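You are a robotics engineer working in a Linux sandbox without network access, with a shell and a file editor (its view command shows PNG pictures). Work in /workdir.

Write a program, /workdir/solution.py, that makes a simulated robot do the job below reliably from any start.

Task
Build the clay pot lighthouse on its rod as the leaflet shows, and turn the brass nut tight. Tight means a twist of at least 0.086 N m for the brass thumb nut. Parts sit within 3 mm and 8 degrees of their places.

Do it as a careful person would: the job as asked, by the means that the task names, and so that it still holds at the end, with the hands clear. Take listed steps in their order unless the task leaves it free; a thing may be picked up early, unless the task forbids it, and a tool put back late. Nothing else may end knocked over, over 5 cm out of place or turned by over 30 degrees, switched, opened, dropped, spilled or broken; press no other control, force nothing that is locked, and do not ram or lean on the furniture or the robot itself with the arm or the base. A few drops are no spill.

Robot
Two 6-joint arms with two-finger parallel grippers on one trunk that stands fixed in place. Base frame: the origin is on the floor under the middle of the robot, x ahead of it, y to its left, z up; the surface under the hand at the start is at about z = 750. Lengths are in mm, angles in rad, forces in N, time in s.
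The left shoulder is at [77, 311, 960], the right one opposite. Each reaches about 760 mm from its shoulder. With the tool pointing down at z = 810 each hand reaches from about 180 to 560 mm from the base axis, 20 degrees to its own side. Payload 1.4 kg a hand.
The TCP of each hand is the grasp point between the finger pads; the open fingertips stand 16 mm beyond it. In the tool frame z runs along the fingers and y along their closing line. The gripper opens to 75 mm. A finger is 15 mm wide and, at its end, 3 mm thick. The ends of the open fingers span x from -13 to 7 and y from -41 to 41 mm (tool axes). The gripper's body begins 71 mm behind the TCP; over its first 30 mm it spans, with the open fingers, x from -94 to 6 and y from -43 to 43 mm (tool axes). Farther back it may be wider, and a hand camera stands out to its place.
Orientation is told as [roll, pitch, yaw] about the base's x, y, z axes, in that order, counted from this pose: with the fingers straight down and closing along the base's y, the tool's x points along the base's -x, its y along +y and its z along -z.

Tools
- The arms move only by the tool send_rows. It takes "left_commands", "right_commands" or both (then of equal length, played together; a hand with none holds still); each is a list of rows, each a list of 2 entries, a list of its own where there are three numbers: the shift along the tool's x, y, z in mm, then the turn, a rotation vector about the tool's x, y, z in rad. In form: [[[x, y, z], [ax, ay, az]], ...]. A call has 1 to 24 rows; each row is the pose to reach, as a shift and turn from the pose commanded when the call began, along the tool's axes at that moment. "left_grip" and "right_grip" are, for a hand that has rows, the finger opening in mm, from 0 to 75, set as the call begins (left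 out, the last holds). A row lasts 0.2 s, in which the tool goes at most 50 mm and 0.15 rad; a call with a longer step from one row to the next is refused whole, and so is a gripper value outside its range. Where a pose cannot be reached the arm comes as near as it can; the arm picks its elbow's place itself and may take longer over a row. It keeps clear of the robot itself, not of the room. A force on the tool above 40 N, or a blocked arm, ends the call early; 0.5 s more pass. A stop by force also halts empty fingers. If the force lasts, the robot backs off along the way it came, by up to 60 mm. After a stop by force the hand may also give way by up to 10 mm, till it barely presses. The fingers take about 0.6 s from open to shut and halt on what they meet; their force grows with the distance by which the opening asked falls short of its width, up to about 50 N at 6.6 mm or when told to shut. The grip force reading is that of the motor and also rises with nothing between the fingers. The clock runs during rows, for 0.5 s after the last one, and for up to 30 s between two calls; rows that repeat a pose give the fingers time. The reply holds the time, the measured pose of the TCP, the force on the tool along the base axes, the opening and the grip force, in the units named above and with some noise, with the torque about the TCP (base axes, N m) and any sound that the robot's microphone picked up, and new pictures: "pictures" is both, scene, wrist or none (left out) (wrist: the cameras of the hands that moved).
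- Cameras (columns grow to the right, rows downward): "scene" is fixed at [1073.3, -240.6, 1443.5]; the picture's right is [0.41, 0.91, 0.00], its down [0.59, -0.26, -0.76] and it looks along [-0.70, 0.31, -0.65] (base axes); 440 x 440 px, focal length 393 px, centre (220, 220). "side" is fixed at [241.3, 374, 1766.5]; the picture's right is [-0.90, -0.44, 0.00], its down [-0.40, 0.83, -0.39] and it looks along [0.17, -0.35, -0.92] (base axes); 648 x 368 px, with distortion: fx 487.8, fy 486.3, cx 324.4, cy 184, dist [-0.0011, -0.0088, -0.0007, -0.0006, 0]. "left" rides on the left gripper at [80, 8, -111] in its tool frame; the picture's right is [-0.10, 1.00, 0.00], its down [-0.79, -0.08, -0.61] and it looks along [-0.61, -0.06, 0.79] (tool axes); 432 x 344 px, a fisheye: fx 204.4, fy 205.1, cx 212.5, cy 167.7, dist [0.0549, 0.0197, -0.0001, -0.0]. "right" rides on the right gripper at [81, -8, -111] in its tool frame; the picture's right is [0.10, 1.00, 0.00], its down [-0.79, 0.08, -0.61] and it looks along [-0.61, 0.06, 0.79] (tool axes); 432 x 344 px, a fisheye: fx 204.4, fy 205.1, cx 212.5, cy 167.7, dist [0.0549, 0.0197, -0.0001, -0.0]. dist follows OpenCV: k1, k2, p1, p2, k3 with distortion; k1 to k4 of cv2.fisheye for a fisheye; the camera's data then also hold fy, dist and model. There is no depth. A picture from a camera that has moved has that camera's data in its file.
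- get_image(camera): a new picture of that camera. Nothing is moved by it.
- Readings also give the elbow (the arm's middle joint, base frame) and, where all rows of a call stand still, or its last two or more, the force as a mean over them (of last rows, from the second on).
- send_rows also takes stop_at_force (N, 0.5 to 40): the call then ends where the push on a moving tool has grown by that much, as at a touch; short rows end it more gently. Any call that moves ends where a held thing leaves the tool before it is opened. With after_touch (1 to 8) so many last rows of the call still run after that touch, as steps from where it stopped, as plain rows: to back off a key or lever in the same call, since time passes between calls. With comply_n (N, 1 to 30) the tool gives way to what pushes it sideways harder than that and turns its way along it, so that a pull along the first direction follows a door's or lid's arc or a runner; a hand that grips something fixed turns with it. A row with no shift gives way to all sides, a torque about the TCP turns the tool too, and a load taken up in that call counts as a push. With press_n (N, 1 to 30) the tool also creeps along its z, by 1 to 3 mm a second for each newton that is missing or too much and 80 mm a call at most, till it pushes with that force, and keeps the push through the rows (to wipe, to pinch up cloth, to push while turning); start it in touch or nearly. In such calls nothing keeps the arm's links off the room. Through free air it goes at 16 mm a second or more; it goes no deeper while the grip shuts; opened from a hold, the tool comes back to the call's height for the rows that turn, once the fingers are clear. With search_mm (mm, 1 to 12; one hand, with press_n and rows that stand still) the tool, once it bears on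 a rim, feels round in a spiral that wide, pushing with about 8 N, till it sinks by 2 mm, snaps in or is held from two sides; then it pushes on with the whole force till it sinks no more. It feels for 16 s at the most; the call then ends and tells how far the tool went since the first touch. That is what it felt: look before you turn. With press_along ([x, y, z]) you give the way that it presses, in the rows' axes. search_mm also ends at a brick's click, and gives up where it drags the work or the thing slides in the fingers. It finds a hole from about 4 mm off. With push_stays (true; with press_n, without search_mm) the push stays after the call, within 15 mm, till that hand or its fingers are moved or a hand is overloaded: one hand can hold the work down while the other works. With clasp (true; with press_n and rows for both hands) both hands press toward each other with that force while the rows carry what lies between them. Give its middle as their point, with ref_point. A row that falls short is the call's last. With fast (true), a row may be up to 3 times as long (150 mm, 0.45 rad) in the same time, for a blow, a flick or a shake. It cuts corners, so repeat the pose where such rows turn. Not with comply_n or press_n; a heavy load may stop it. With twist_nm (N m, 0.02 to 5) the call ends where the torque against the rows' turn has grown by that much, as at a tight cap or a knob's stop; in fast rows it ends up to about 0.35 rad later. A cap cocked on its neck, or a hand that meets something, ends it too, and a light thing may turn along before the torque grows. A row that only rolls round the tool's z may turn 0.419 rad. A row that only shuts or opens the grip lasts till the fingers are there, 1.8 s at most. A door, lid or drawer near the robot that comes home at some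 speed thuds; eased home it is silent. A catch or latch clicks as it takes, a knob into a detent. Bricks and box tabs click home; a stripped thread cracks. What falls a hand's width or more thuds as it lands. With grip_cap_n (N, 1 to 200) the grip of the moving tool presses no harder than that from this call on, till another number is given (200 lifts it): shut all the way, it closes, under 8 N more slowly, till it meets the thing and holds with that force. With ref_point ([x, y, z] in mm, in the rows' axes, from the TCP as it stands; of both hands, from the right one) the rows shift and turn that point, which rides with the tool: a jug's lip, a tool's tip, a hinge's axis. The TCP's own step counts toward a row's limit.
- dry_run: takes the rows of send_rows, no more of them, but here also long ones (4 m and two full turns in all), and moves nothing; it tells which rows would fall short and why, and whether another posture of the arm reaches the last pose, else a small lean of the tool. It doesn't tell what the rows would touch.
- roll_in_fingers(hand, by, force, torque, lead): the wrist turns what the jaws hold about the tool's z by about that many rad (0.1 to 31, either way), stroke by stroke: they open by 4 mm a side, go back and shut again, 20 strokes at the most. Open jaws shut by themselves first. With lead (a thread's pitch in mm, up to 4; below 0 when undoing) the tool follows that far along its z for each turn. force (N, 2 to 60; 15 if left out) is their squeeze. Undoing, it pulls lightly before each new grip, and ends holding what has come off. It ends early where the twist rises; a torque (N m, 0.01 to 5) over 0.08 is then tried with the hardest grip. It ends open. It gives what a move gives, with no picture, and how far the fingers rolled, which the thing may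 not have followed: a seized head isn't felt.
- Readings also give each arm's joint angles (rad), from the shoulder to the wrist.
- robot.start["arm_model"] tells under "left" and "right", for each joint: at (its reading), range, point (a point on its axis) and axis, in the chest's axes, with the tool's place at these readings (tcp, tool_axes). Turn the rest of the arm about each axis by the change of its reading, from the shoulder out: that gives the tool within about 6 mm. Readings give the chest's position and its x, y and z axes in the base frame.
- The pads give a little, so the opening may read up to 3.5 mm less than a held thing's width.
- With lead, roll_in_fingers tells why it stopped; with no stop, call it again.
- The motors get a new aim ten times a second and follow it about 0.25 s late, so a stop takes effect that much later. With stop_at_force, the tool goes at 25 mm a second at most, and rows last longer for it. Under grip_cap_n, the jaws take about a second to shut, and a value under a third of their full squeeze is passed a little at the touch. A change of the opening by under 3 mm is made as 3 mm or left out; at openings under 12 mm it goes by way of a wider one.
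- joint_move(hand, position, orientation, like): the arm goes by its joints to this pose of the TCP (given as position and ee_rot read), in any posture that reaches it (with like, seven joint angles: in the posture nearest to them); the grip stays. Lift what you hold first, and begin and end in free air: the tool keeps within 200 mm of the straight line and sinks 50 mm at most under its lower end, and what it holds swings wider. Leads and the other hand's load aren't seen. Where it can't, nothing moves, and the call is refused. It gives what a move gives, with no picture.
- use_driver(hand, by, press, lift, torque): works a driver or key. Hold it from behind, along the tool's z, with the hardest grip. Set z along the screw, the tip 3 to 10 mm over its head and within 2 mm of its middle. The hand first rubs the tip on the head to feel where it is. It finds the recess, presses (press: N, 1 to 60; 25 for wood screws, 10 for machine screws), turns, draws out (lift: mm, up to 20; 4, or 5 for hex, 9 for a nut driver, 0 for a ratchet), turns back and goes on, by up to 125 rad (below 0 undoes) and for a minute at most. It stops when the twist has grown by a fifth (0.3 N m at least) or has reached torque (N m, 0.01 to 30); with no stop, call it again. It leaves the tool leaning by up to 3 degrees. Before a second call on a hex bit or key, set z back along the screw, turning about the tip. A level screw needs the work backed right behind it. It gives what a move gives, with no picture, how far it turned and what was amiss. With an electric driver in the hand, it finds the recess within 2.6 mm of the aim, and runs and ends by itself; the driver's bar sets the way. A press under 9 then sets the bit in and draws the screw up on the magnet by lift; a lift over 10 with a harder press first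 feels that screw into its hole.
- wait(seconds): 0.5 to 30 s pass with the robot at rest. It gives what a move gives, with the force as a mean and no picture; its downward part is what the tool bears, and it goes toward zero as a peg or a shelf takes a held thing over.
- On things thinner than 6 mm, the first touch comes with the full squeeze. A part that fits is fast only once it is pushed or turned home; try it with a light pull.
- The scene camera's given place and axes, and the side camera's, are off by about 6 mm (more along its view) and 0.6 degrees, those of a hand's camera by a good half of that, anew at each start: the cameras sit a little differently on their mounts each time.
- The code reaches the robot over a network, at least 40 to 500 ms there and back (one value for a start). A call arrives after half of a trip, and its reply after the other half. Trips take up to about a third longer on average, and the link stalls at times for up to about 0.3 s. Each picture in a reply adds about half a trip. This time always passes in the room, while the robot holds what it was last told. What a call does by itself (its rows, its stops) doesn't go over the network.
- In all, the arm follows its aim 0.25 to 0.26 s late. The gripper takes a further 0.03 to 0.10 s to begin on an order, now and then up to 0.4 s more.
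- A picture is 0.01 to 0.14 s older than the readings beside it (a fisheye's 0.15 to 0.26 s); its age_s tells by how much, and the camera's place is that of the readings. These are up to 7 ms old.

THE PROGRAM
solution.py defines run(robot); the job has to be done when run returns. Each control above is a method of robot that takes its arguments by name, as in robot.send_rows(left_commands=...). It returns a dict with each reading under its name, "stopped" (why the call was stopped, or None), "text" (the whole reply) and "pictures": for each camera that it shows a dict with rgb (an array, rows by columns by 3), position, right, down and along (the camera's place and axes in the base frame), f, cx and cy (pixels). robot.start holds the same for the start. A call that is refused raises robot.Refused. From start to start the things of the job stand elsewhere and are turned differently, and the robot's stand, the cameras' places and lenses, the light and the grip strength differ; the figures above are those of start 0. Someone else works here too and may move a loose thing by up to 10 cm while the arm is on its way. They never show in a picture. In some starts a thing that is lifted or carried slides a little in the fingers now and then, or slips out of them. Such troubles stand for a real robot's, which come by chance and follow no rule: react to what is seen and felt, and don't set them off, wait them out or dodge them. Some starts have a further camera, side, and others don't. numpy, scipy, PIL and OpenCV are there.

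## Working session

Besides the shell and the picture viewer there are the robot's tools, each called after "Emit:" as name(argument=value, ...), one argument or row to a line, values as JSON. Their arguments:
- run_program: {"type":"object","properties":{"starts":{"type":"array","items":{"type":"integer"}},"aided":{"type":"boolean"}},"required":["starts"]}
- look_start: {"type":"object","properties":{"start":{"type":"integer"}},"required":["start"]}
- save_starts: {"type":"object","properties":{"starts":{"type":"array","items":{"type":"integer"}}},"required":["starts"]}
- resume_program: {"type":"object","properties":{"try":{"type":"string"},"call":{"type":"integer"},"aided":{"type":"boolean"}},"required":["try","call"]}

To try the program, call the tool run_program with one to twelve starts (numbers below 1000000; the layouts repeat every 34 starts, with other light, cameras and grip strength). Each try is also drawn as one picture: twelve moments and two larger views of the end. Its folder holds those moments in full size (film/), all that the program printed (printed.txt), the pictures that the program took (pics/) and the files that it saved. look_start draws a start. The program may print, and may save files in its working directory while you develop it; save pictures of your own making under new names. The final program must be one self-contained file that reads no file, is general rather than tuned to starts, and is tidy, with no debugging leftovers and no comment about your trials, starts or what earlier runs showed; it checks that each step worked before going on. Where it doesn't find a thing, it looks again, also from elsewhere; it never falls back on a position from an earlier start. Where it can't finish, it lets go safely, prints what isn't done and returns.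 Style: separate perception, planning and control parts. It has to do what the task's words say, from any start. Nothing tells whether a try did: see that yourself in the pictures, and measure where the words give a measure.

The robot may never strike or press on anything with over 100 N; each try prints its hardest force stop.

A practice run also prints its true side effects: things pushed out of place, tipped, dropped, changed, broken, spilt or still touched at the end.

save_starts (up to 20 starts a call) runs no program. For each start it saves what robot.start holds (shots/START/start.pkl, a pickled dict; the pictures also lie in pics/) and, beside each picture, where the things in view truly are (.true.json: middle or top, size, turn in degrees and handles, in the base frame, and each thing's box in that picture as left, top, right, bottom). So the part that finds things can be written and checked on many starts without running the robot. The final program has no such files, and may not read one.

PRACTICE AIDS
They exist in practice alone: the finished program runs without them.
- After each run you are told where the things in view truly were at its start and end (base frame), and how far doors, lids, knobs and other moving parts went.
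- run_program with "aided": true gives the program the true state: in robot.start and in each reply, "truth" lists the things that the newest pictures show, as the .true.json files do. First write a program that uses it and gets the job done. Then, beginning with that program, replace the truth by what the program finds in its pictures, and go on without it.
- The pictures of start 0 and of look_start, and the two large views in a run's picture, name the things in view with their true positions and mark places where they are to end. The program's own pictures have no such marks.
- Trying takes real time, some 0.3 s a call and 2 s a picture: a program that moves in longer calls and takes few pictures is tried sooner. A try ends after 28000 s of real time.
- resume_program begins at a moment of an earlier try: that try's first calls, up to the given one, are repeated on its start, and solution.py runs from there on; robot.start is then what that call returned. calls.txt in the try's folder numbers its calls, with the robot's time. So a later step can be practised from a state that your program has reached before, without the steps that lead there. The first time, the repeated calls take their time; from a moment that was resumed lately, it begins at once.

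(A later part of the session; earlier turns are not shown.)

```bash
cd /workdir && cat src/6_plan.py
```

```text
# =============================================================================
# Planning
# =============================================================================

HOVER = 55.0           # the hand looks at a part from this far before it takes it
LIFT = 45.0
TRAVEL_MARGIN = 24.0
ARMS_APART = 45.0      # the robot stops an arm that comes nearer to the other
BODY_APART = 4.0       # or whose hand, as the motors read it, comes nearer to its own body
FLIP = turn(X, np.pi)
NUT_HOLD = shift(-3.5, 0, 15.6) @ attitude(0, 42 * DEG)


class Space:
    """All that one arm has to keep clear of, with its fingers at one opening."""

    def __init__(self, world, hand, opening, ignore=(), other_joints=None, floor=None, fingers=True, tight=False):
        self.world, self.hand, self.floor = world, hand, floor
        balls = np.vstack(on_fingers(FINGER_BALLS, opening)) if fingers else np.zeros((0, 4))
        self.tips = np.flatnonzero(balls[:, 2] >= 0)
        board = world.pose("board")
        self.to_board = inverse(board)
        self.things = [(box, inverse(board @ shift(x=20 * tight) @ pose)) for box, pose in SURROUNDINGS]
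        self.things += [(PLATFORM, np.eye(4))] + [(ARM_FOOT, inverse(ARM_FEET[side])) for side in HANDS]
        self.rims = np.vstack([*on_fingers(FINGER_RIM, opening), PALM_RIM])
        for name in world.shape.keys() & SHAPES.keys() - set(ignore):
            shape, pose = SHAPES[name], world.pose(name)
            if world.parent[name] == hand:
                balls = np.vstack([balls, np.r_[place(inverse(world.pose(hand)) @ pose, shape.middle)[0], shape.extent]])
            else:
                self.things += [(shape, inverse(pose))] + [(ROD, inverse(pose))] * (name == BASE)
        self.balls, self.other = balls, None
        if other_joints is not None:
            frames = world.links(OTHER[hand], np.reshape(other_joints, (-1, 6)))
            centres, radii = arm_balls(frames)
            paw = place(frames[-1], np.array([(-8, 0, -5), (-20, 30, -38), (-20, -30, -38)], float))
            self.other = (np.concatenate([centres, paw], 1).reshape(-1, 3),
                          np.tile(np.r_[radii, 42, 32, 32], len(paw)) + ARMS_APART)

    def gaps(self, joints):
        """The distance to each obstacle (last axis); the fingertips may come 9 mm nearer to the ground."""
        frames = self.world.links(self.hand, joints)
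        centres, radii = arm_balls(frames)
        points = np.concatenate([place(frames[-1], self.balls[:, :3]), centres[..., 4:, :]], -2)
        radii = np.r_[self.balls[:, 3], radii[4:]]
        ground = np.minimum(points[..., 2] - (self.floor or TABLE_TOP), BOARD_SLAB.distance(place(self.to_board, points)))
        ground[..., self.tips] += 9
        gaps = [ground] + [shape.distance(place(to_thing, points)) for shape, to_thing in self.things]
        if self.other is not None:
            centres, others = self.other
            squares = np.sum(points ** 2, -1)[..., None] + np.sum(centres ** 2, 1) - 2 * points @ centres.T
            gaps.append(np.min(np.sqrt(np.abs(squares)) - others, -1))
        return np.stack([np.min(gap - radii, -1) for gap in gaps] + [self._gap_to_body(joints)], -1)

    def _gap_to_body(self, joints):
        """How much nearer to its own body the robot would let the hand come."""
        tool = link_frames(SHOULDER[self.hand], joints)[-1]
        camera = (tool @ CAMERA_CENTRE)[..., :3]
        to_camera = np.minimum(PLATFORM.distance(camera), ARM_FOOT.distance(camera - ARM_FEET[self.hand][:3, 3]))
        return np.minimum(PLATFORM.distance(place(tool, self.rims)).min(-1), to_camera - CAMERA_RADIUS) - BODY_APART

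    def clearance(self, joints):
        return self.gaps(joints).min(-1)

    def cost(self, tools, wanted=14.0, least=3.0):
        """For sequences of tool poses (last axis but two): inf if unfit, else a cost for tight spots."""
        joints = self.world.solve(self.hand, tools)
        room = joint_room(joints).min(-1)
        cost = np.where(room > 0.04, np.square(np.maximum(0.3 - room, 0) / 0.12), np.inf)
        fit = np.isfinite(cost)
        if fit.any():
            gap = self.clearance(joints[fit]).min(-1)
            cost[fit] += np.where(gap > least, np.square(np.maximum(wanted - gap, 0) / 4), np.inf)
        return cost

    def route(self, start, goal):
        """Joint waypoints from start to goal: the shortest clear way over a set of spare poses."""
        ends = self.world.links(self.hand, np.array([start, goal]))[-1]
        at_ends = self.gaps(np.array([start, goal])) - 1

        def is_clear(joints):
            """Near an end, the way may pass about as close to a thing as that end does."""
            from_ends = length(self.world.links(self.hand, joints)[-1][..., None, :3, 3] - ends[:, :3, 3])
            needed = np.minimum(np.min(at_ends + 0.2 * from_ends[..., None] - 2 * (from_ends[..., None] > 1), -2), TRAVEL_MARGIN)
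            return np.all(self.gaps(joints) >= needed, -1)

        spare = [shift(z=up) @ end @ shift(z=-back) for end in ends for up in (0, 50, 120, 200) for back in (0, 50, 110)]
        spare += [shift(x, y * SIDE[self.hand], z) @ attitude(heading * SIDE[self.hand] * DEG, 42 * DEG)
                  for x, y, z, heading in itertools.product((340, 430, 510), (-40, 90, 220, 350, 480), (900, 1000, 1080), (-40, 10))]
        spare = self.world.solve(self.hand, np.array(spare))
        spare = spare[joint_room(spare) > 0.06]
        nodes = np.vstack([start, goal, spare[is_clear(spare)]])
        spans = length((nodes[:, None] - nodes) * (450, 400, 330, 200, 170, 110))
        graph, checked = spans + 40, set()
        for _ in range(400):
            before = dijkstra(graph, indices=0, return_predecessors=True)[1]
            if before[1] < 0:
                break
            way = [1]
            while way[0] != 0:
                way.insert(0, before[way[0]])
            for a, b in set(zip(way, way[1:])) - checked:
                if not is_clear(np.linspace(nodes[a], nodes[b], int(spans[a, b] / 12) + 3)).all():
                    graph[a, b] = graph[b, a] = 0
                    break
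                checked.add((a, b))
            else:
                return nodes[way]
        return None


@dataclass
class Grasp:
    part: Part
    hand: str
    pose: np.ndarray       # the part's; one with like ends may be taken as standing on its other end
    hold: np.ndarray       # the tool's pose in the part's frame
    width: float           # of the part between the fingers
    opening: float         # of the fingers on their way down
    cost: float
    set_down: np.ndarray = None    # where the part is to be left, if it is not built in at once

    @property
    def tool(self):
        return self.pose @ self.hold

    def on(self, pose):
        """The same grasp on the part at a newly seen pose."""
        if self.part.reversible and pose[:3, 2] @ self.pose[:3, 2] < 0:
            pose = pose @ turned_over(self.part)
        return replace(self, pose=spun_like(pose, self.pose))


def turned_over(part):
    return shift(z=part.shape.height) @ FLIP


def open_width(width, tight=False):
    return min(width + (17 if tight else 28), FULL_OPENING)


def is_endwise(hold):
    """Whether the fingers close along the part's axis."""
    return abs(hold[2, 1]) > 0.7


def suits_rod(hold):
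    """Whether a part that is held so has its hole free and the wide side of the fingers above it."""
    return not is_endwise(hold) and hold[2, 0] < 0.4


def squared_up(part, held):
    """The pose in the hand into which the closing fingers bring a part."""
    axis = held[:3, 2] * ((0, 1, 0) if is_endwise(inverse(held)) else (1, 0, 1))
    return pose_along(axis, place(held, part.shape.middle)[0] * (1, 0, 1)) @ shift(*-part.shape.middle)


def hover_over(tool):
    """The pose from which the hand comes down on a grasp."""
    pose = tool.copy()
    pose[..., :3, 3] += HOVER * unit((0, 0, 1.6) - tool[..., :3, 2])
    return pose


def backed_off(tool, distance=60.0):
    """The pose to which the open hand draws back from the rod."""
    pose = tool.copy()
    pose[..., :3, 3] += (0, 0, 14) - distance * unit(tool[..., :3, 2] * (1, 1, 0))
    return pose


def rod_heights(part):
    """Heights of the part's foot over the board: clear over the rod, just before it enters, and home."""
    return ROD_TOP + 20 + part.shape.extent - part.shape.height / 2, ROD_TOP + 5 - part.bore, part.seat


class Planner:
    """Chooses grasps, ways and places to look from."""

    HEADINGS = np.arange(-180, 180, 7.5) * DEG

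    def __init__(self, world):
        self.world = world
        self.failed = []      # grasps that have not worked; others are tried first

    def on_rod(self, height, spin, hold):
        """The tool's pose when the part that it holds is on the rod's axis."""
        return shift(*self.world.pose(BASE)[:2, 3], BOARD_TOP + height) @ turn(Z, spin) @ hold

    def hold_of(self, hand, part):
        """The tool's pose in the held part's frame, turned so that the hand heads along its x."""
        hold = inverse(self.world.pose(part.name)) @ self.world.pose(hand)
        return turn(Z, np.pi / 2 - np.arctan2(hold[1, 1], hold[0, 1])) @ hold

    def lowest_on_rod(self, hand, part, spin):
        """The least height of a held part's foot at which the hand clears the rod, and the tool's pose there."""
        heights = part.seat + np.arange(1.5, 30, 2)
        tools = np.array([self.on_rod(height, spin, self.hold_of(hand, part)) for height in heights])
        space = Space(self.world, hand, part.width, ignore=[part.name], fingers=False)
        clear = np.isfinite(space.cost(tools[:, None], least=0.5))
        # The fingers stay over wider parts below, in which they might catch as they open.
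        for below in self.world.parts_on(BASE):
            if below.shape.profile[-1, 0] > part.width / 2:
                clear &= place(tools, FINGER_CORNERS)[..., 2].min(-1) > BOARD_TOP + below.seat + below.shape.height + 7
        lowest = clear.argmax() if clear.any() else -1
        return heights[lowest], tools[lowest]

    def mount_poses(self, part, spin, hold, short=0.0):
        """The tool's poses over the rod, on its way down to so far short of the seat, and drawn back."""
        top, entry, seat = rod_heights(part)
        end = max(min(seat + short, entry - 17), seat)
        poses = [self.on_rod(height, spin, hold) for height in (top, entry, (entry + end) / 2, end)]
        return np.stack(poses + [backed_off(poses[-1])], -3)

    def mount_spin(self, hand, part, hold):
        """The best turn about the rod for a held part, how far short of its seat it is let go, and the cost."""
        space = Space(self.world, hand, part.width, ignore=[part.name], fingers=False)
        for short in (0, 8, 16, 26):
            poses = self.mount_poses(part, self.HEADINGS, hold, short)
            cost = space.cost(poses, wanted=8, least=1.5) + short / 4
            if np.isfinite(cost.min()):
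                break
        # The other hand's camera judges best what this one's cannot if the two look across each other.
        ahead = unit(poses[:, 0, :2, 2])
        from_other = unit(self.world.pose(BASE)[:2, 3] - SHOULDER[OTHER[hand]][:2, 3])
        cost += 3 * np.square(np.maximum(ahead @ from_other, 0))
        if part is NUT:       # it needs room for a first turn, and a level finger hides it from the other hand
            for steps in (3, 6, 9):
                cost += 3 * np.isinf(np.roll(cost, steps))
            cost += 25 * (hold[2, 2] > -0.4)
        return self.HEADINGS[cost.argmin()], short, cost.min()

    @staticmethod
    def _holds(part):
        """Widths at which a part can be held, each with holds and their costs; the spin about its axis is left open."""
        backs = (0, 4, 8, 11)

        def across(leans, grip):
            for lean, back in itertools.product(leans, backs):
                cosine, sine = np.cos(lean * DEG), np.sin(lean * DEG)
                height = grip + max(16 - back, 0) * max(cosine, 0) + 6.5 * abs(sine)
                cost = min(((lean - part.lean) / 9) ** 2, 4 + abs(lean - part.lean) / 15) + ((back - part.back) / 6) ** 2
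                yield shift(z=height) @ attitude(0, lean * DEG) @ shift(z=-back), cost

        yield part.width, list(across(np.r_[-20:28:8, 28:76:4, 80:112:8], part.grip))
        odd_leans = np.r_[112:176:8] if part.reversible else np.r_[112:176:8, -160:-40:16]
        yield 2 * part.shape.radius - 1, list(across(odd_leans, part.reversible * (part.shape.height / 2 - 6)))
        if part.reversible:
            endwise = shift(*part.shape.middle) @ turn(X, np.pi / 2)
            yield part.shape.height, [(endwise @ shift(z=-back), 8 + (back / 6) ** 2) for back in backs]

    def _grasp_costs(self, hand, tools, space, tight):
        stages = np.stack([tools, hover_over(tools), shift(z=LIFT) @ tools], 1)
        wrist = np.nan_to_num(self.world.solve(hand, tools)[:, 4:])
        cost = space.cost(stages, least=4 if tight else 8) + 8 * tight
        eyes = (stages[:, 1] @ self.world.anchor[hand + " camera"])[:, :3, 3]
        cost += 15 * (PLATFORM.distance(np.linspace(eyes, tools[:, :3, 3], 10)).min(0) < 8)      # it blocks the view
        for failed in self.failed:
            apart = length((tools - failed.tool)[:, :3].swapaxes(1, 2)) @ (0, 60, 120, 1)
            cost += 15 * np.exp(-np.square(apart / 50)) * (failed.hand == hand)
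        return cost + np.square(tools[:, 2, 1] / 0.25) + 0.5 * np.sum(wrist ** 2, 1)

    def grasps(self, part, pose, tight=False):
        """For each hand and way to hold the part, the best grasp of it at this pose; cheapest first."""
        poses, found = [pose, pose @ turned_over(part)][:1 + part.reversible], []
        for (width, ways), hand, taken in itertools.product(self._holds(part), HANDS, poses):
            holds, own_cost = map(np.array, zip(*ways))
            spun, opening = turn(Z, self.HEADINGS) @ holds[:, None], open_width(width, tight)
            tools = taken @ spun
            from_above = (tools[..., 2, 2] < -0.3) & (np.abs(tools[..., 2, 1]) < 0.5)
            if from_above.any():
                space = Space(self.world, hand, opening, ignore=[part.name], tight=tight)
                cost = np.full(from_above.shape, np.inf)
                cost[from_above] = self._grasp_costs(hand, tools[from_above], space, tight)
                found += [Grasp(part, hand, taken, spun[k, row.argmin()], width, opening, row.min() + own_cost[k])
                          for k, row in enumerate(cost) if np.isfinite(row.min())]
        if not tight and min((grasp.cost for grasp in found), default=np.inf) > 8:
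            found += self.grasps(part, pose, tight=True)
        return sorted(found, key=lambda grasp: grasp.cost)

    def direct(self, part, pose):
        """The best grasp with which the part can go straight onto the rod."""
        best = None
        for grasp in self.grasps(part, pose):
            if best and grasp.cost > best.cost:
                break
            grasp.cost += self.mount_spin(grasp.hand, part, grasp.hold)[2] if suits_rod(grasp.hold) else np.inf
            if grasp.cost < (best.cost if best else np.inf):
                best = grasp
        return best

    def free_spots(self, part):
        """Clear places on the board, those that are handy for both arms first."""
        world = self.world
        local = [(x, y, 0) for x in np.arange(-120, 121, 30) for y in np.arange(-300, 301, 30)]
        spots = place(world.pose("board"), np.array(local, float))
        gaps = np.full(len(spots), 110.0)
        for name in world.shape.keys() & SHAPES.keys() - {part.name}:
            if world.parent[name] is None:
                gaps = np.minimum(gaps, SHAPES[name].distance(place(inverse(world.pose(name)), spots)))
        reach = np.max([length(spots[:, :2] - SHOULDER[hand][:2, 3]) for hand in HANDS], 0)
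        order = np.argsort(np.maximum(reach, 480) + 3 * np.maximum(370 - spots[:, 0], 0) - 1.5 * gaps)
        return [spots[k] for k in order if gaps[k] > part.shape.extent + 30]

    def set_downs(self, grasp, spot):
        """Poses in which a held part can be left at a spot, each with its cost; upright ones first."""
        shape = grasp.part.shape
        space = Space(self.world, grasp.hand, grasp.opening, ignore=[grasp.part.name])
        for lean in [lean for lean in shape.resting_leans() if lean < 2.1]:
            for heading in (np.arange(-180, 180, 30) * DEG if lean > 0 else [0]):
                poses = (shift(*spot[:2], BOARD_TOP + shape.depth(lean)) @ turn(Z, heading) @ turn(Y, lean)
                         @ turn(Z, self.HEADINGS) @ shift(*-shape.middle))
                tools = poses @ grasp.hold
                cost = space.cost(np.stack([tools, hover_over(tools), shift(z=LIFT) @ tools], 1), least=7)
                cost += np.square(tools[:, 2, 1] / 0.25)
                if np.isfinite(cost.min()):
                    yield poses[cost.argmin()], cost.min()

    def landing(self, part, pose, hand):
        """The poses of the tool and of its part that leave the part as planned, however it sits in the fingers."""
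        held = self.world.pose(part.name)
        pose = spun_like(pose, held)
        return pose @ inverse(held) @ self.world.pose(hand), pose

    def put_aside(self, grasp):
        """The grasp with a free place at which to leave its part; None if there is none."""
        for spot in self.free_spots(grasp.part)[::2]:
            for pose, _ in self.set_downs(grasp, spot):
                return replace(grasp, set_down=pose)
        return None

    def fetch(self, part):
        """A grasp that builds the part in, or else one that moves it to where that can be done."""
        pose = self.world.pose(part.name)
        best = self.direct(part, pose)
        if best and best.cost < 14:
            return best
        grasps = self.grasps(part, pose)
        grasps = [grasp for grasp in grasps if not best or grasp.cost + 10 < best.cost]
        firsts = [grasp for hand in HANDS for grasp in [grasp for grasp in grasps if grasp.hand == hand][:2]]
        for spot, first in itertools.product(self.free_spots(part)[:24:3], firsts):
            for put, cost in sorted(self.set_downs(first, spot), key=lambda entry: entry[1])[:4]:
                second = self.direct(part, put)
                if second and first.cost + cost + second.cost + 6 < (best.cost if best else np.inf):
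                    best = replace(first, cost=first.cost + cost + second.cost + 6, set_down=put)
                    if cost + second.cost < 11:
                        return best
        return best or next(filter(None, map(self.put_aside, firsts)), None)

    def make_way(self, part):
        """A grasp that takes a close neighbour of the part away."""
        world = self.world
        gaps = {other: length(world.middle(other) - world.middle(part)) - other.shape.extent - part.shape.extent
                for other in world.parts_on(None) if other is not part}
        for other in sorted(gaps, key=gaps.get):
            if gaps[other] < 90:
                for grasp in filter(None, map(self.put_aside, self.grasps(other, world.pose(other.name))[:3])):
                    return grasp
        return None

    def survey_targets(self, reach):
        """Places all over the board, for each hand the nearest ones from one side to the other."""
        local = [(x * reach, y * reach, 0) for y in (-250, 0, 250) for x in (-95, 105)]
        places, targets = place(self.world.pose("board"), np.array(local, float)), {}
        for hand in HANDS:
            nearest = places[np.argsort(length(places - SHOULDER[hand][:3, 3]))[:5]]
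            bearings = np.arctan2(nearest[:, 1] - SHOULDER[hand][1, 3], nearest[:, 0])
            targets[hand] = nearest[np.argsort(SIDE[hand] * bearings)]
        return targets

    def viewpoints(self, hand, target, aside, distances, heights):
        """Tool poses whose camera sees the target about so far aside of the way that the fingers point."""
        heading, distance, height = np.array(list(itertools.product(self.HEADINGS[::2], distances, heights))).T
        sight = np.arctan2(distance, height)
        lean = np.clip(sight - aside, 16 * DEG, 56 * DEG)
        tools = attitude(heading, lean)
        eyes = target + np.c_[-distance * np.cos(heading), -distance * np.sin(heading), height]
        tools[:, :3, 3] = eyes - tools[:, :3, :3] @ self.world.anchor[hand + " camera"][:3, 3]
        return tools, np.hypot(distance, height) + 400 * np.abs(sight - aside - lean)

    def look_at(self, hand, target, floor, roll=0.0):
        """Poses from which to look down at a place, the nearest first."""
        tools, distance = self.viewpoints(hand, target, 14 * DEG, np.arange(60, 620, 40), np.arange(140, 440, 35))
        tools = tools @ turn(Z, roll)
        space = Space(self.world, hand, FULL_OPENING, floor=floor)
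        cost = space.cost(tools[:, None], wanted=40, least=30) + distance / 25
        return tools[np.argsort(cost)[:np.isfinite(cost).sum()]]

    def observe_from(self, hand, busy):
        """Poses from which to watch the rod's tip while the other hand works at the busy poses."""
        world, tip = self.world, place(self.world.pose(BASE), np.array([0, 0, ROD_TOP]))[0]
        tools, distance = self.viewpoints(hand, tip, 32 * DEG, np.arange(230, 560, 40), (40, 90, 140))
        space = Space(world, hand, FULL_OPENING, other_joints=world.solve(OTHER[hand], busy))
        across = np.abs(unit(tools[:, :2, 2]) @ unit(busy[0, :2, 1]))
        cost = space.cost(tools[:, None], wanted=32, least=16) + distance / np.maximum(across, 0.2) ** 2 / 60
        return tools[np.argsort(cost)[:np.isfinite(cost).sum()]]

    def rest_poses(self, hand, busy=None):
        """Poses on the arm's own side, out of the other hand's way."""
        tools = np.array([shift(x, y * SIDE[hand], 1060) @ attitude(heading * SIDE[hand] * DEG, 30 * DEG)
                          for x, y, heading in ((360, 380, -10), (330, 470, 10), (250, 560, 40))])
        others = None if busy is None else self.world.solve(OTHER[hand], busy)
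        cost = Space(self.world, hand, FULL_OPENING, other_joints=others).cost(tools[:, None], wanted=40)
        return tools[np.argsort(cost, kind="stable")[:np.isfinite(cost).sum()]]

    def _nut_sweep(self, hand):
        """The widest span of turns about the rod, from its left end to its right, that the hand can make."""
        space = Space(self.world, hand, NUT.width, ignore=[NUT.name], fingers=False)
        tools = np.stack([self.on_rod(height, self.HEADINGS, NUT_HOLD) for height in (NUT.seat - 4, ROD_TOP + 16)], 1)
        joints = self.world.solve(hand, tools)
        fit = (space.cost(tools, least=12) < 3) & np.all(np.abs(np.nan_to_num(joints[..., 4])) < 1.15, 1)
        runs = [list(group) for good, group in itertools.groupby(range(len(fit)), lambda k: fit[k]) if good]
        if not runs:
            return 0.0, 0.0
        widest = self.HEADINGS[max(runs, key=len)]
        middle, half = widest.mean(), min(np.ptp(widest) / 2, 65 * DEG)
        return middle + half, middle - half

    def nut_station(self):
        """The hand that turns the nut best, and the ends of its stroke."""
        base = self.world.pose(BASE)[:2, 3]
        stations = [(hand, *self._nut_sweep(hand)) for hand in HANDS]
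        return max(stations, key=lambda station: station[1] - station[2] - 1e-3 * length(base - SHOULDER[station[0]][:2, 3]))
```

```bash
cd /workdir && cat src/7_arms.py; sed -n 1,300p src/8_build.py
```

```text
# =============================================================================
# Control
# =============================================================================

class Trouble(Exception):
    """A step did not work out."""


class Missing(Trouble):
    """A thing is not to be found from anywhere."""


class Arms:
    """Moves the arms by rows and passes their readings on to the world."""

    def __init__(self, robot, world):
        self.robot, self.world, self.reply = robot, world, robot.start
        self.aim = dict(world.reading)

    @property
    def fell_short(self):
        return "out of reach" in self.reply["text"]

    def _note(self, reply):
        self.reply = reply
        for hand in HANDS:
            self.world.set_reading(hand, read_pose(reply, hand))
            self.world.opening[hand] = reply[hand + "_gripper_width"]

    def send(self, hand, aims, opening=None, squeeze=None):
        """Play poses, given as the motors read them, one to a row."""
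        options = {key: value for key, value in ((hand + "_grip", opening), ("grip_cap_n", squeeze)) if value is not None}
        for first in range(0, len(aims), 24):
            chunk = aims[first:first + 24]
            rows = [to_vector(inverse(self.aim[hand]) @ aim).reshape(2, 3).tolist() for aim in chunk]
            try:
                self._note(self.robot.send_rows(**{hand + "_commands": rows}, **options))
            except self.robot.Refused as refusal:
                raise Trouble(f"a move was refused: {refusal}") from refusal
            self.aim[hand], options = chunk[-1], {}
            if self.reply["stopped"]:
                self.aim = dict(self.world.reading)
                raise Trouble(f"the {hand} arm stopped: {self.reply['stopped']}")
            if self.fell_short:
                LOG("short", [l for l in self.reply["text"].split("\n") if "reach" in l])
                self.aim[hand] = self.world.reading[hand]
                if length(difference(chunk[-1], self.aim[hand])[:3]) > 12:
                    raise Trouble(f"the {hand} arm fell short")

    def grip(self, hand, opening, squeeze=None):
        """Set the fingers; a part that shifts as they close may stop the call, which does no harm."""
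        for _ in range(2):
            try:
                return self.send(hand, [self.aim[hand]], opening, squeeze)
            except Trouble:
                if "left the tool" not in str(self.reply["stopped"]):
                    raise

    def glide(self, hand, waypoints, pace=38.0, opening=None, squeeze=None, wait=False):
        """Follow joint waypoints at so many mm a row, leading each joint by its friction."""
        start = self.world.joints(hand)
        corners = np.vstack([start, waypoints])
        if np.isnan(corners).any():
            raise Trouble(f"a pose is out of the {hand} arm's reach")
        way = np.vstack([np.linspace(a, b, 24, endpoint=False) for a, b in zip(corners, corners[1:])] + [corners[-1]])
        tools = link_frames(SHOULDER[hand], way)[-1]
        turns = Rotation.from_matrix(tools[1:, :3, :3] @ np.swapaxes(tools[:-1, :3, :3], 1, 2)).magnitude()
        clock = np.cumsum(np.r_[0, np.maximum(length(np.diff(tools[:, :3, 3], axis=0)) / pace, turns / 0.122) + 1e-9])
        strides = np.minimum(0.4 * np.arange(np.ceil(clock[-1] + 0.8), 0, -1), 1)
        times = np.cumsum(strides) / strides.sum() * clock[-1]
        joints = np.stack([np.interp(times, clock, column) for column in way.T], 1)
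        lead = np.nan_to_num(joints_for(SHOULDER[hand], self.aim[hand]) - start)
        aims = [self.aim[hand]] * wait
        for before, now in zip(np.vstack([start, joints]), joints):
            lead = np.clip(lead + now - before, -FRICTION_LAG, FRICTION_LAG)
            aims += self._steps(aims[-1] if aims else self.aim[hand], link_frames(SHOULDER[hand], now + lead)[-1])
        self.send(hand, aims, opening, squeeze)

    @staticmethod
    def _steps(last, aim):
        """As many rows as it takes to get from one aim to the next."""
        step = difference(aim, last)
        count = int(max(length(step[:3]) / 49, length(step[3:]) / 0.148)) + 1
        return [nudged(last, step * (k + 1) / count) for k in range(count)]

    def joints_at(self, hand, tools):
        """The joints for true tool poses near the present one, where its wobble still holds."""
        world = self.world
        here, wobble = world.pose(hand), world.state[world.slots[hand + " wobble"]]
        return world.solve(hand, np.array([
            nudged(tool, -wobble * np.exp(-travel(difference(tool, here)) / WOBBLE_RANGE)) for tool in tools]))

    def line(self, hand, *tools, **options):
        """Move straight from pose to pose."""
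        poses = [self.world.pose(hand)]
        for tool in tools:
            last, step = poses[-1], difference(tool, poses[-1])
            count = int(travel(step) / 20) + 1
            poses += [nudged(last, step * (k + 1) / count) for k in range(count)]
        self.glide(hand, self.joints_at(hand, poses[1:]), **options)

    def settle(self, hand, error, across, along):
        """Shift the aim till the error, a function that gives mm, is small across and along the vertical."""
        for _ in range(6):
            miss = error()
            blocked = travel(difference(self.aim[hand], self.world.reading[hand])) > 18
            if blocked or length(miss[:2]) <= across and abs(miss[2]) <= along:
                break
            self.send(hand, [shift(*0.7 * np.clip(miss, -8, 8)) @ self.aim[hand]])
            if self.fell_short:
                break

    def pressing(self, hand, tool, force):
        """The aim at which the soft joints hold the tool at its pose while it presses straight down."""
        joints = self.joints_at(hand, [tool])[0]
        if np.isnan(joints).any():
            raise Trouble(f"a pose is out of the {hand} arm's reach")
        torques = -force * jacobian(link_frames(SHOULDER[hand], joints))[2] / 1000
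        return link_frames(SHOULDER[hand], joints + torques / STIFFNESS)[-1]

    def press_through(self, hand, tools, forces):
        aims = [self.aim[hand]]
        for tool, force in zip(tools, forces):
            aims += self._steps(aims[-1], self.pressing(hand, tool, force))
        self.send(hand, aims[1:])


GENTLE_SQUEEZE, FULL_SQUEEZE = 15, 200
EMPTY = 12.0       # fingers that have closed this far hold no part
HIGH_FLOOR, LOW_FLOOR = BOARD_TOP + ROD_TOP + 12, BOARD_TOP + 65


class Pilot:
    """Takes the arms from place to place by clear ways."""

    def __init__(self, arms, planner):
        self.arms, self.planner, self.world = arms, planner, arms.world

    def space(self, hand, floor=None, ignore=(), opening=None):
        world = self.world
        return Space(world, hand, opening or world.opening[hand], ignore, world.joints(OTHER[hand]), floor)

    def _go(self, hand, tools, floor, opening=None):
        space = self.space(hand, floor, opening=opening)
        for goal in self.world.solve(hand, np.reshape(tools[:5], (-1, 4, 4))):
            if joint_room(goal) > 0 and space.clearance(goal) > 0:
                way = space.route(self.world.joints(hand), goal)
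                if way is not None:
                    self.arms.glide(hand, way[1:], opening=opening)
                    return True
        return False

    def travel(self, hand, tools, floor=None, opening=None):
        """Go to the first of these poses to which there is a clear way, if need be after the other arm has left."""
        if not self._go(hand, tools, floor, opening):
            self.rest(OTHER[hand], np.array(tools[:1]), floor)
            if not self._go(hand, tools, floor, opening):
                raise Trouble(f"there is no clear way for the {hand} arm")

    def rest(self, hand, busy=None, floor=None):
        self._go(hand, self.planner.rest_poses(hand, busy), floor)

    def make_room(self, hand, busy):
        """Send the other arm away if it stands near where this one is going to work."""
        other = OTHER[hand]
        space = Space(self.world, other, FULL_OPENING, SHAPES, self.world.solve(hand, busy))
        if space.clearance(self.world.joints(other)) < 12:
            self.rest(other, busy)

    def post_observer(self, hand, busy):
        """Bring the other hand's camera to where it sees the rod from the side."""
        other = OTHER[hand]
        posts, here = self.planner.observe_from(other, busy), self.world.pose(other)
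        there = any(travel(difference(post, here)) < 30 for post in posts[:4])
        if not there and not self._go(other, posts, None, FULL_OPENING):
            self.make_room(hand, busy)


class Scout:
    """Gets the pictures that perception needs."""

    def __init__(self, robot, eyes, pilot):
        self.robot, self.eyes, self.pilot, self.world = robot, eyes, pilot, eyes.world
        self.fixed_cameras = [camera for camera in robot.start["pictures"] if camera not in HANDS]
        self.overview = []       # the views of the last look round, while nothing has changed

    def picture(self, camera):
        return self.robot.get_image(camera=camera)["pictures"][camera]

    def look(self, *cameras, first=()):
        """Take pictures in; gives their views and, for each, the bodies seen."""
        views = [self.eyes.view(camera, self.picture(camera)) for camera in cameras]
        seen = []
        for view in views:
            self.eyes.revisit(view)
            seen.append(self.eyes.track(view, first))
        return views, seen

    def _look_round(self, targets, floor):
        """Pictures of the places given for each free hand, with the readings of their time."""
        shots = []
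        for hand in [hand for hand in targets if not self.world.parts_on(hand)]:
            for target, roll in zip(targets[hand], itertools.cycle((0, 22, -22))):
                tools = self.pilot.planner.look_at(hand, target, floor, roll * DEG)
                with suppress(Trouble):
                    if len(tools):
                        self.pilot.travel(hand, tools, floor, FULL_OPENING)
                        shots.append((hand, self.picture(hand), dict(self.world.reading)))
            self.pilot.rest(hand, floor=floor)
        return shots + [(camera, self.picture(camera), dict(self.world.reading)) for camera in self.fixed_cameras]

    def _views(self, shots):
        views = []
        for camera, picture, readings in shots:
            for hand in HANDS:
                self.world.set_reading(hand, readings[hand])
            views.append(self.eyes.view(camera, picture))
        return views

    def survey(self):
        """Find the board, learn the errors of arms and cameras, and find all parts."""
        eyes, world = self.eyes, self.world
        for hand in HANDS:
            raised = shift(*world.pose(hand)[:2, 3], HIGH_FLOOR + 70) @ attitude(0, 20 * DEG)
            self.pilot.arms.line(hand, raised, opening=FULL_OPENING)
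        views = [eyes.view(camera, self.picture(camera)) for camera in self.fixed_cameras]
        if not eyes.find_board(views):
            views += [eyes.view(hand, self.picture(hand)) for hand in HANDS]
            if not eyes.find_board(views):
                raise Trouble("the board is not to be seen")
        eyes.calibrate(views)
        shots = self._look_round(self.pilot.planner.survey_targets(1.0), HIGH_FLOOR)
        for hand in HANDS:
            pictures = [picture for camera, picture, _ in shots if camera == hand]
            if not pictures:
                raise Trouble(f"the {hand} hand cannot look at the board")
            eyes.fit_fingers(hand, [self.robot.start["pictures"][hand]] + pictures)
        views = self._views(shots)
        for hand in HANDS:
            eyes.learn_arm([view for view in views if view.hand == hand])
        self.overview = self._views(shots)
        eyes.calibrate(self.overview)
        eyes.search([BASE], self.overview)
        if BASE not in world.shape:
            self.find(BASE)
        eyes.calibrate(self.overview)
        eyes.search(eyes.astray(), self.overview)
        eyes.calibrate(self.overview)

    def _search(self, name, views, least):
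        names = [name] if name == BASE else list(dict.fromkeys([name] + self.eyes.astray()))
        found = self.eyes.search(names, views, least)
        LOG("found", {name: self.world.pose(name)[:3, 2:].T.round(1).tolist() for name in found})
        return name in found

    def find(self, name, near=None, closely=False):
        """Look for a body from ever more places, and at first round where it was."""
        self.overview = []
        if not closely and self._search(name, self.look(*self.fixed_cameras, *HANDS)[0], SURE_MERIT):
            return
        planner, floor = self.pilot.planner, HIGH_FLOOR if name == BASE else LOW_FLOOR
        rounds = [] if near is None else [({hand: [near] for hand in HANDS}, SURE_MERIT)]
        rounds += [(planner.survey_targets(1.0), (SURE_MERIT + LEAST_MERIT) / 2), (planner.survey_targets(1.5), LEAST_MERIT)]
        for targets, least in rounds:
            self.overview = self._views(self._look_round(targets, floor))
            self.eyes.calibrate(self.overview)
            if self._search(name, self.overview, least):
                return
        raise Missing(f"the {name} is not to be found")

    def inspect(self, part):
        """See anew from several sides how a part stands or lies."""
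        last = self.world.middle(part)
        self.eyes.lose(part.name)
        self.find(part.name, near=last, closely=True)

    def check_base(self, seen):
        """Whether the base is still in its place, given the bodies just seen; if not, it is looked for."""
        if any(BASE in names for names in seen) or any(BASE in names for names in self.look(*self.fixed_cameras, first=[BASE])[1]):
            return True
        self.find(BASE, near=self.world.pose(BASE)[:3, 3])
        return False


class Picker:
    """Takes parts from the board and leaves them there."""

    def __init__(self, scout):
        self.scout, self.eyes, self.world, self.pilot = scout, scout.eyes, scout.world, scout.pilot
        self.arms, self.planner = self.pilot.arms, self.pilot.planner

    def choose(self, part):
        """A grasp of the part or, where there is none, of a neighbour that is in the way."""
        grasp = self.planner.fetch(part) or self.planner.make_way(part)
        if grasp is None:
            self.scout.inspect(part)
            raise Trouble(f"no hand can take the {part.name} where it is")
        LOG(f"grasp {grasp.part.name} {grasp.hand} lean {np.degrees(np.arccos(-grasp.hold[2, 2])):.0f} cost {grasp.cost:.1f} open {grasp.opening:.0f} relay {grasp.set_down is not None} at {grasp.tool[:3, 3].round()} z {grasp.tool[:3, 2].round(1)}")
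        return grasp

    def pick(self, part):
        """Lift the part or its neighbour; gives the grasp, or None if things were not as planned."""
        if part.name in self.eyes.tumbled and not self.scout.overview and not self._is_at_rod(part):
            self.scout.inspect(part)
            return None
        grasp = self.choose(part)
        try:
            if not self._approach(grasp):
                return None
            self._take(grasp)
        except Trouble:
            self.planner.failed.append(grasp)
            raise
        self.planner.failed.clear()
        return grasp

    def _approach(self, grasp):
        """Bring the hand over the part and see whether it stands as planned."""
        world, part, hand, hover = self.world, grasp.part, grasp.hand, hover_over(grasp.tool)
        self.pilot.make_room(hand, np.array([grasp.tool, hover]))
        self.pilot.travel(hand, [hover, shift(z=35) @ hover], opening=grasp.opening)
        views, _ = self.scout.look("scene", hand, first=[part.name])
        if not self.eyes.confirm(part.name, views[1], views[:1] + self.scout.overview):
            last = world.middle(part)
            world.forget(part.name)
            self.planner.failed.append(grasp)
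            self.scout.find(part.name, near=last)
            return False
        if self.eyes.astray() and self.eyes.search(self.eyes.astray(), views, SURE_MERIT):
            return False
        change = difference(grasp.on(world.pose(part.name)).tool, grasp.tool)
        return length(change[:3]) < 9 and length(change[3:]) < 9 * DEG

    def _close_round(self, grasp):
        """Come down round the part and close, gently at first; gives its pose in the hand."""
        world, arms, name, hand = self.world, self.arms, grasp.part.name, grasp.hand

        def error():
            return difference(grasp.on(world.pose(name)).tool, world.pose(hand))[:3]

        arms.line(hand, shift(z=6) @ grasp.on(world.pose(name)).tool, pace=14)
        (view,), (seen,) = self.scout.look(hand, first=[name])
        if self.eyes.misses[name]:
            world.loosen(name, spread((5, 5, 0), 0))
            self.eyes.fit_body(view, name)
        LOG("at grasp", error().round(1), name in seen)
        if length(error() + (0, 0, 6)) > 11:
            raise Trouble(f"the {name} is not between the fingers")
        arms.settle(hand, error, 1.2, 1.2)
        if arms.fell_short and length(error()) > 4:
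            raise Trouble(f"the {hand} hand does not get round the {name}")
        held = inverse(world.pose(hand)) @ grasp.on(world.pose(name)).pose
        for squeeze in (GENTLE_SQUEEZE, FULL_SQUEEZE):
            arms.grip(hand, 0, squeeze)
            if squeeze < 100: LOG("width", world.opening[hand], "error", error().round(1))
            if abs(world.opening[hand] - grasp.width) > 3.5 + 0.08 * grasp.width:
                raise Trouble(f"the fingers did not close on the {name} as they should")
        return squared_up(grasp.part, held)

    def _take(self, grasp):
        world, arms, part, hand = self.world, self.arms, grasp.part, grasp.hand
        try:
            held = self._close_round(grasp)
        except Trouble:
            world.loosen(part.name, spread((6, 6, 0), 0))
            self.eyes.tumbled.add(part.name)
            self.scout.overview = []
            arms.line(hand, hover_over(world.pose(hand)), pace=20, opening=grasp.opening, wait=True)
            raise
        world.put(part.name, world.pose(hand) @ held, spread((1.2, 0.6, 1.2), (1.5, 2, 1.5)), hand)
        self._lift(hand, part, LIFT)
        self.check_hold(hand, part)

    def _is_at_rod(self, part):
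        return length(self.world.middle(part)[:2] - self.world.pose(BASE)[:2, 3]) < 30

    def _lift(self, hand, part, rise):
        """Raise a held part so far, and off the rod if it is on it."""
        if self._is_at_rod(part):
            rise = BOARD_TOP + rod_heights(part)[0] - self.world.pose(part.name)[2, 3]
        if rise > 3:
            self.arms.line(hand, shift(z=rise) @ self.world.pose(hand), pace=16)

    def check_hold(self, hand, part):
        if self.world.opening[hand] < EMPTY:
            raise Trouble(f"the {part.name} has slipped out of the fingers")

    def see_held(self, hand, part, cameras):
        """Measure how the part sits in the fingers, where it may have slid; gives the bodies seen."""
        self.check_hold(hand, part)
        self.world.loosen(part.name, spread((1.5, 0.3, 1.5), (1, 3, 1)))
        first = [part.name] + [below.name for below in self.world.parts_on(BASE) if below.seat > ROD_TOP - 60]
        views, seen = self.scout.look(*cameras, first=first)
        if part.name in seen[0]:
            return seen
        for wider in (1, 2):
            self.world.loosen(part.name, wider * spread((4, 0.7, 4), (2, 8, 2)))
            if self.eyes.fit_body(views[0], part.name):
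                LOG("slid in the fingers")
                return self.scout.look(*cameras, first=first)[1]
        raise Trouble(f"the {part.name} is not to be seen in the fingers")

    def set_down(self, grasp):
        """Leave the held part on the board as planned."""
        world, arms, part, hand = self.world, self.arms, grasp.part, grasp.hand
        tool = grasp.set_down @ grasp.hold
        self.pilot.make_room(hand, np.array([tool, hover_over(tool)]))
        self.pilot.travel(hand, [shift(z=LIFT) @ tool, shift(z=LIFT + 30) @ tool])
        with suppress(Trouble):
            self.see_held(hand, part, [hand])
        self.check_hold(hand, part)
        tool, left = self.planner.landing(part, grasp.set_down, hand)
        LOG("set down", part.name, left[:3, 2:].T.round(1), difference(tool, grasp.set_down @ grasp.hold).round(2))
        arms.line(hand, shift(z=2) @ tool, pace=14)
        arms.settle(hand, lambda: tool[:3, 3] - world.pose(hand)[:3, 3], 3, 1)
        left = shift(*(world.pose(hand)[:2, 3] - tool[:2, 3])) @ left
        arms.grip(hand, grasp.opening)
        world.put(part.name, left, spread((4, 4, 0.4), (3, 3, 8) if left[2, 2] < 0.9 else 0.2))
        self.eyes.tumbled.add(part.name)
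        self.scout.overview = []
        arms.line(hand, hover_over(world.pose(hand)), pace=20)

    def empty_hands(self):
        """Put down what a hand still holds after a failed step, or look for it if it has fallen."""
        world, arms = self.world, self.arms
```

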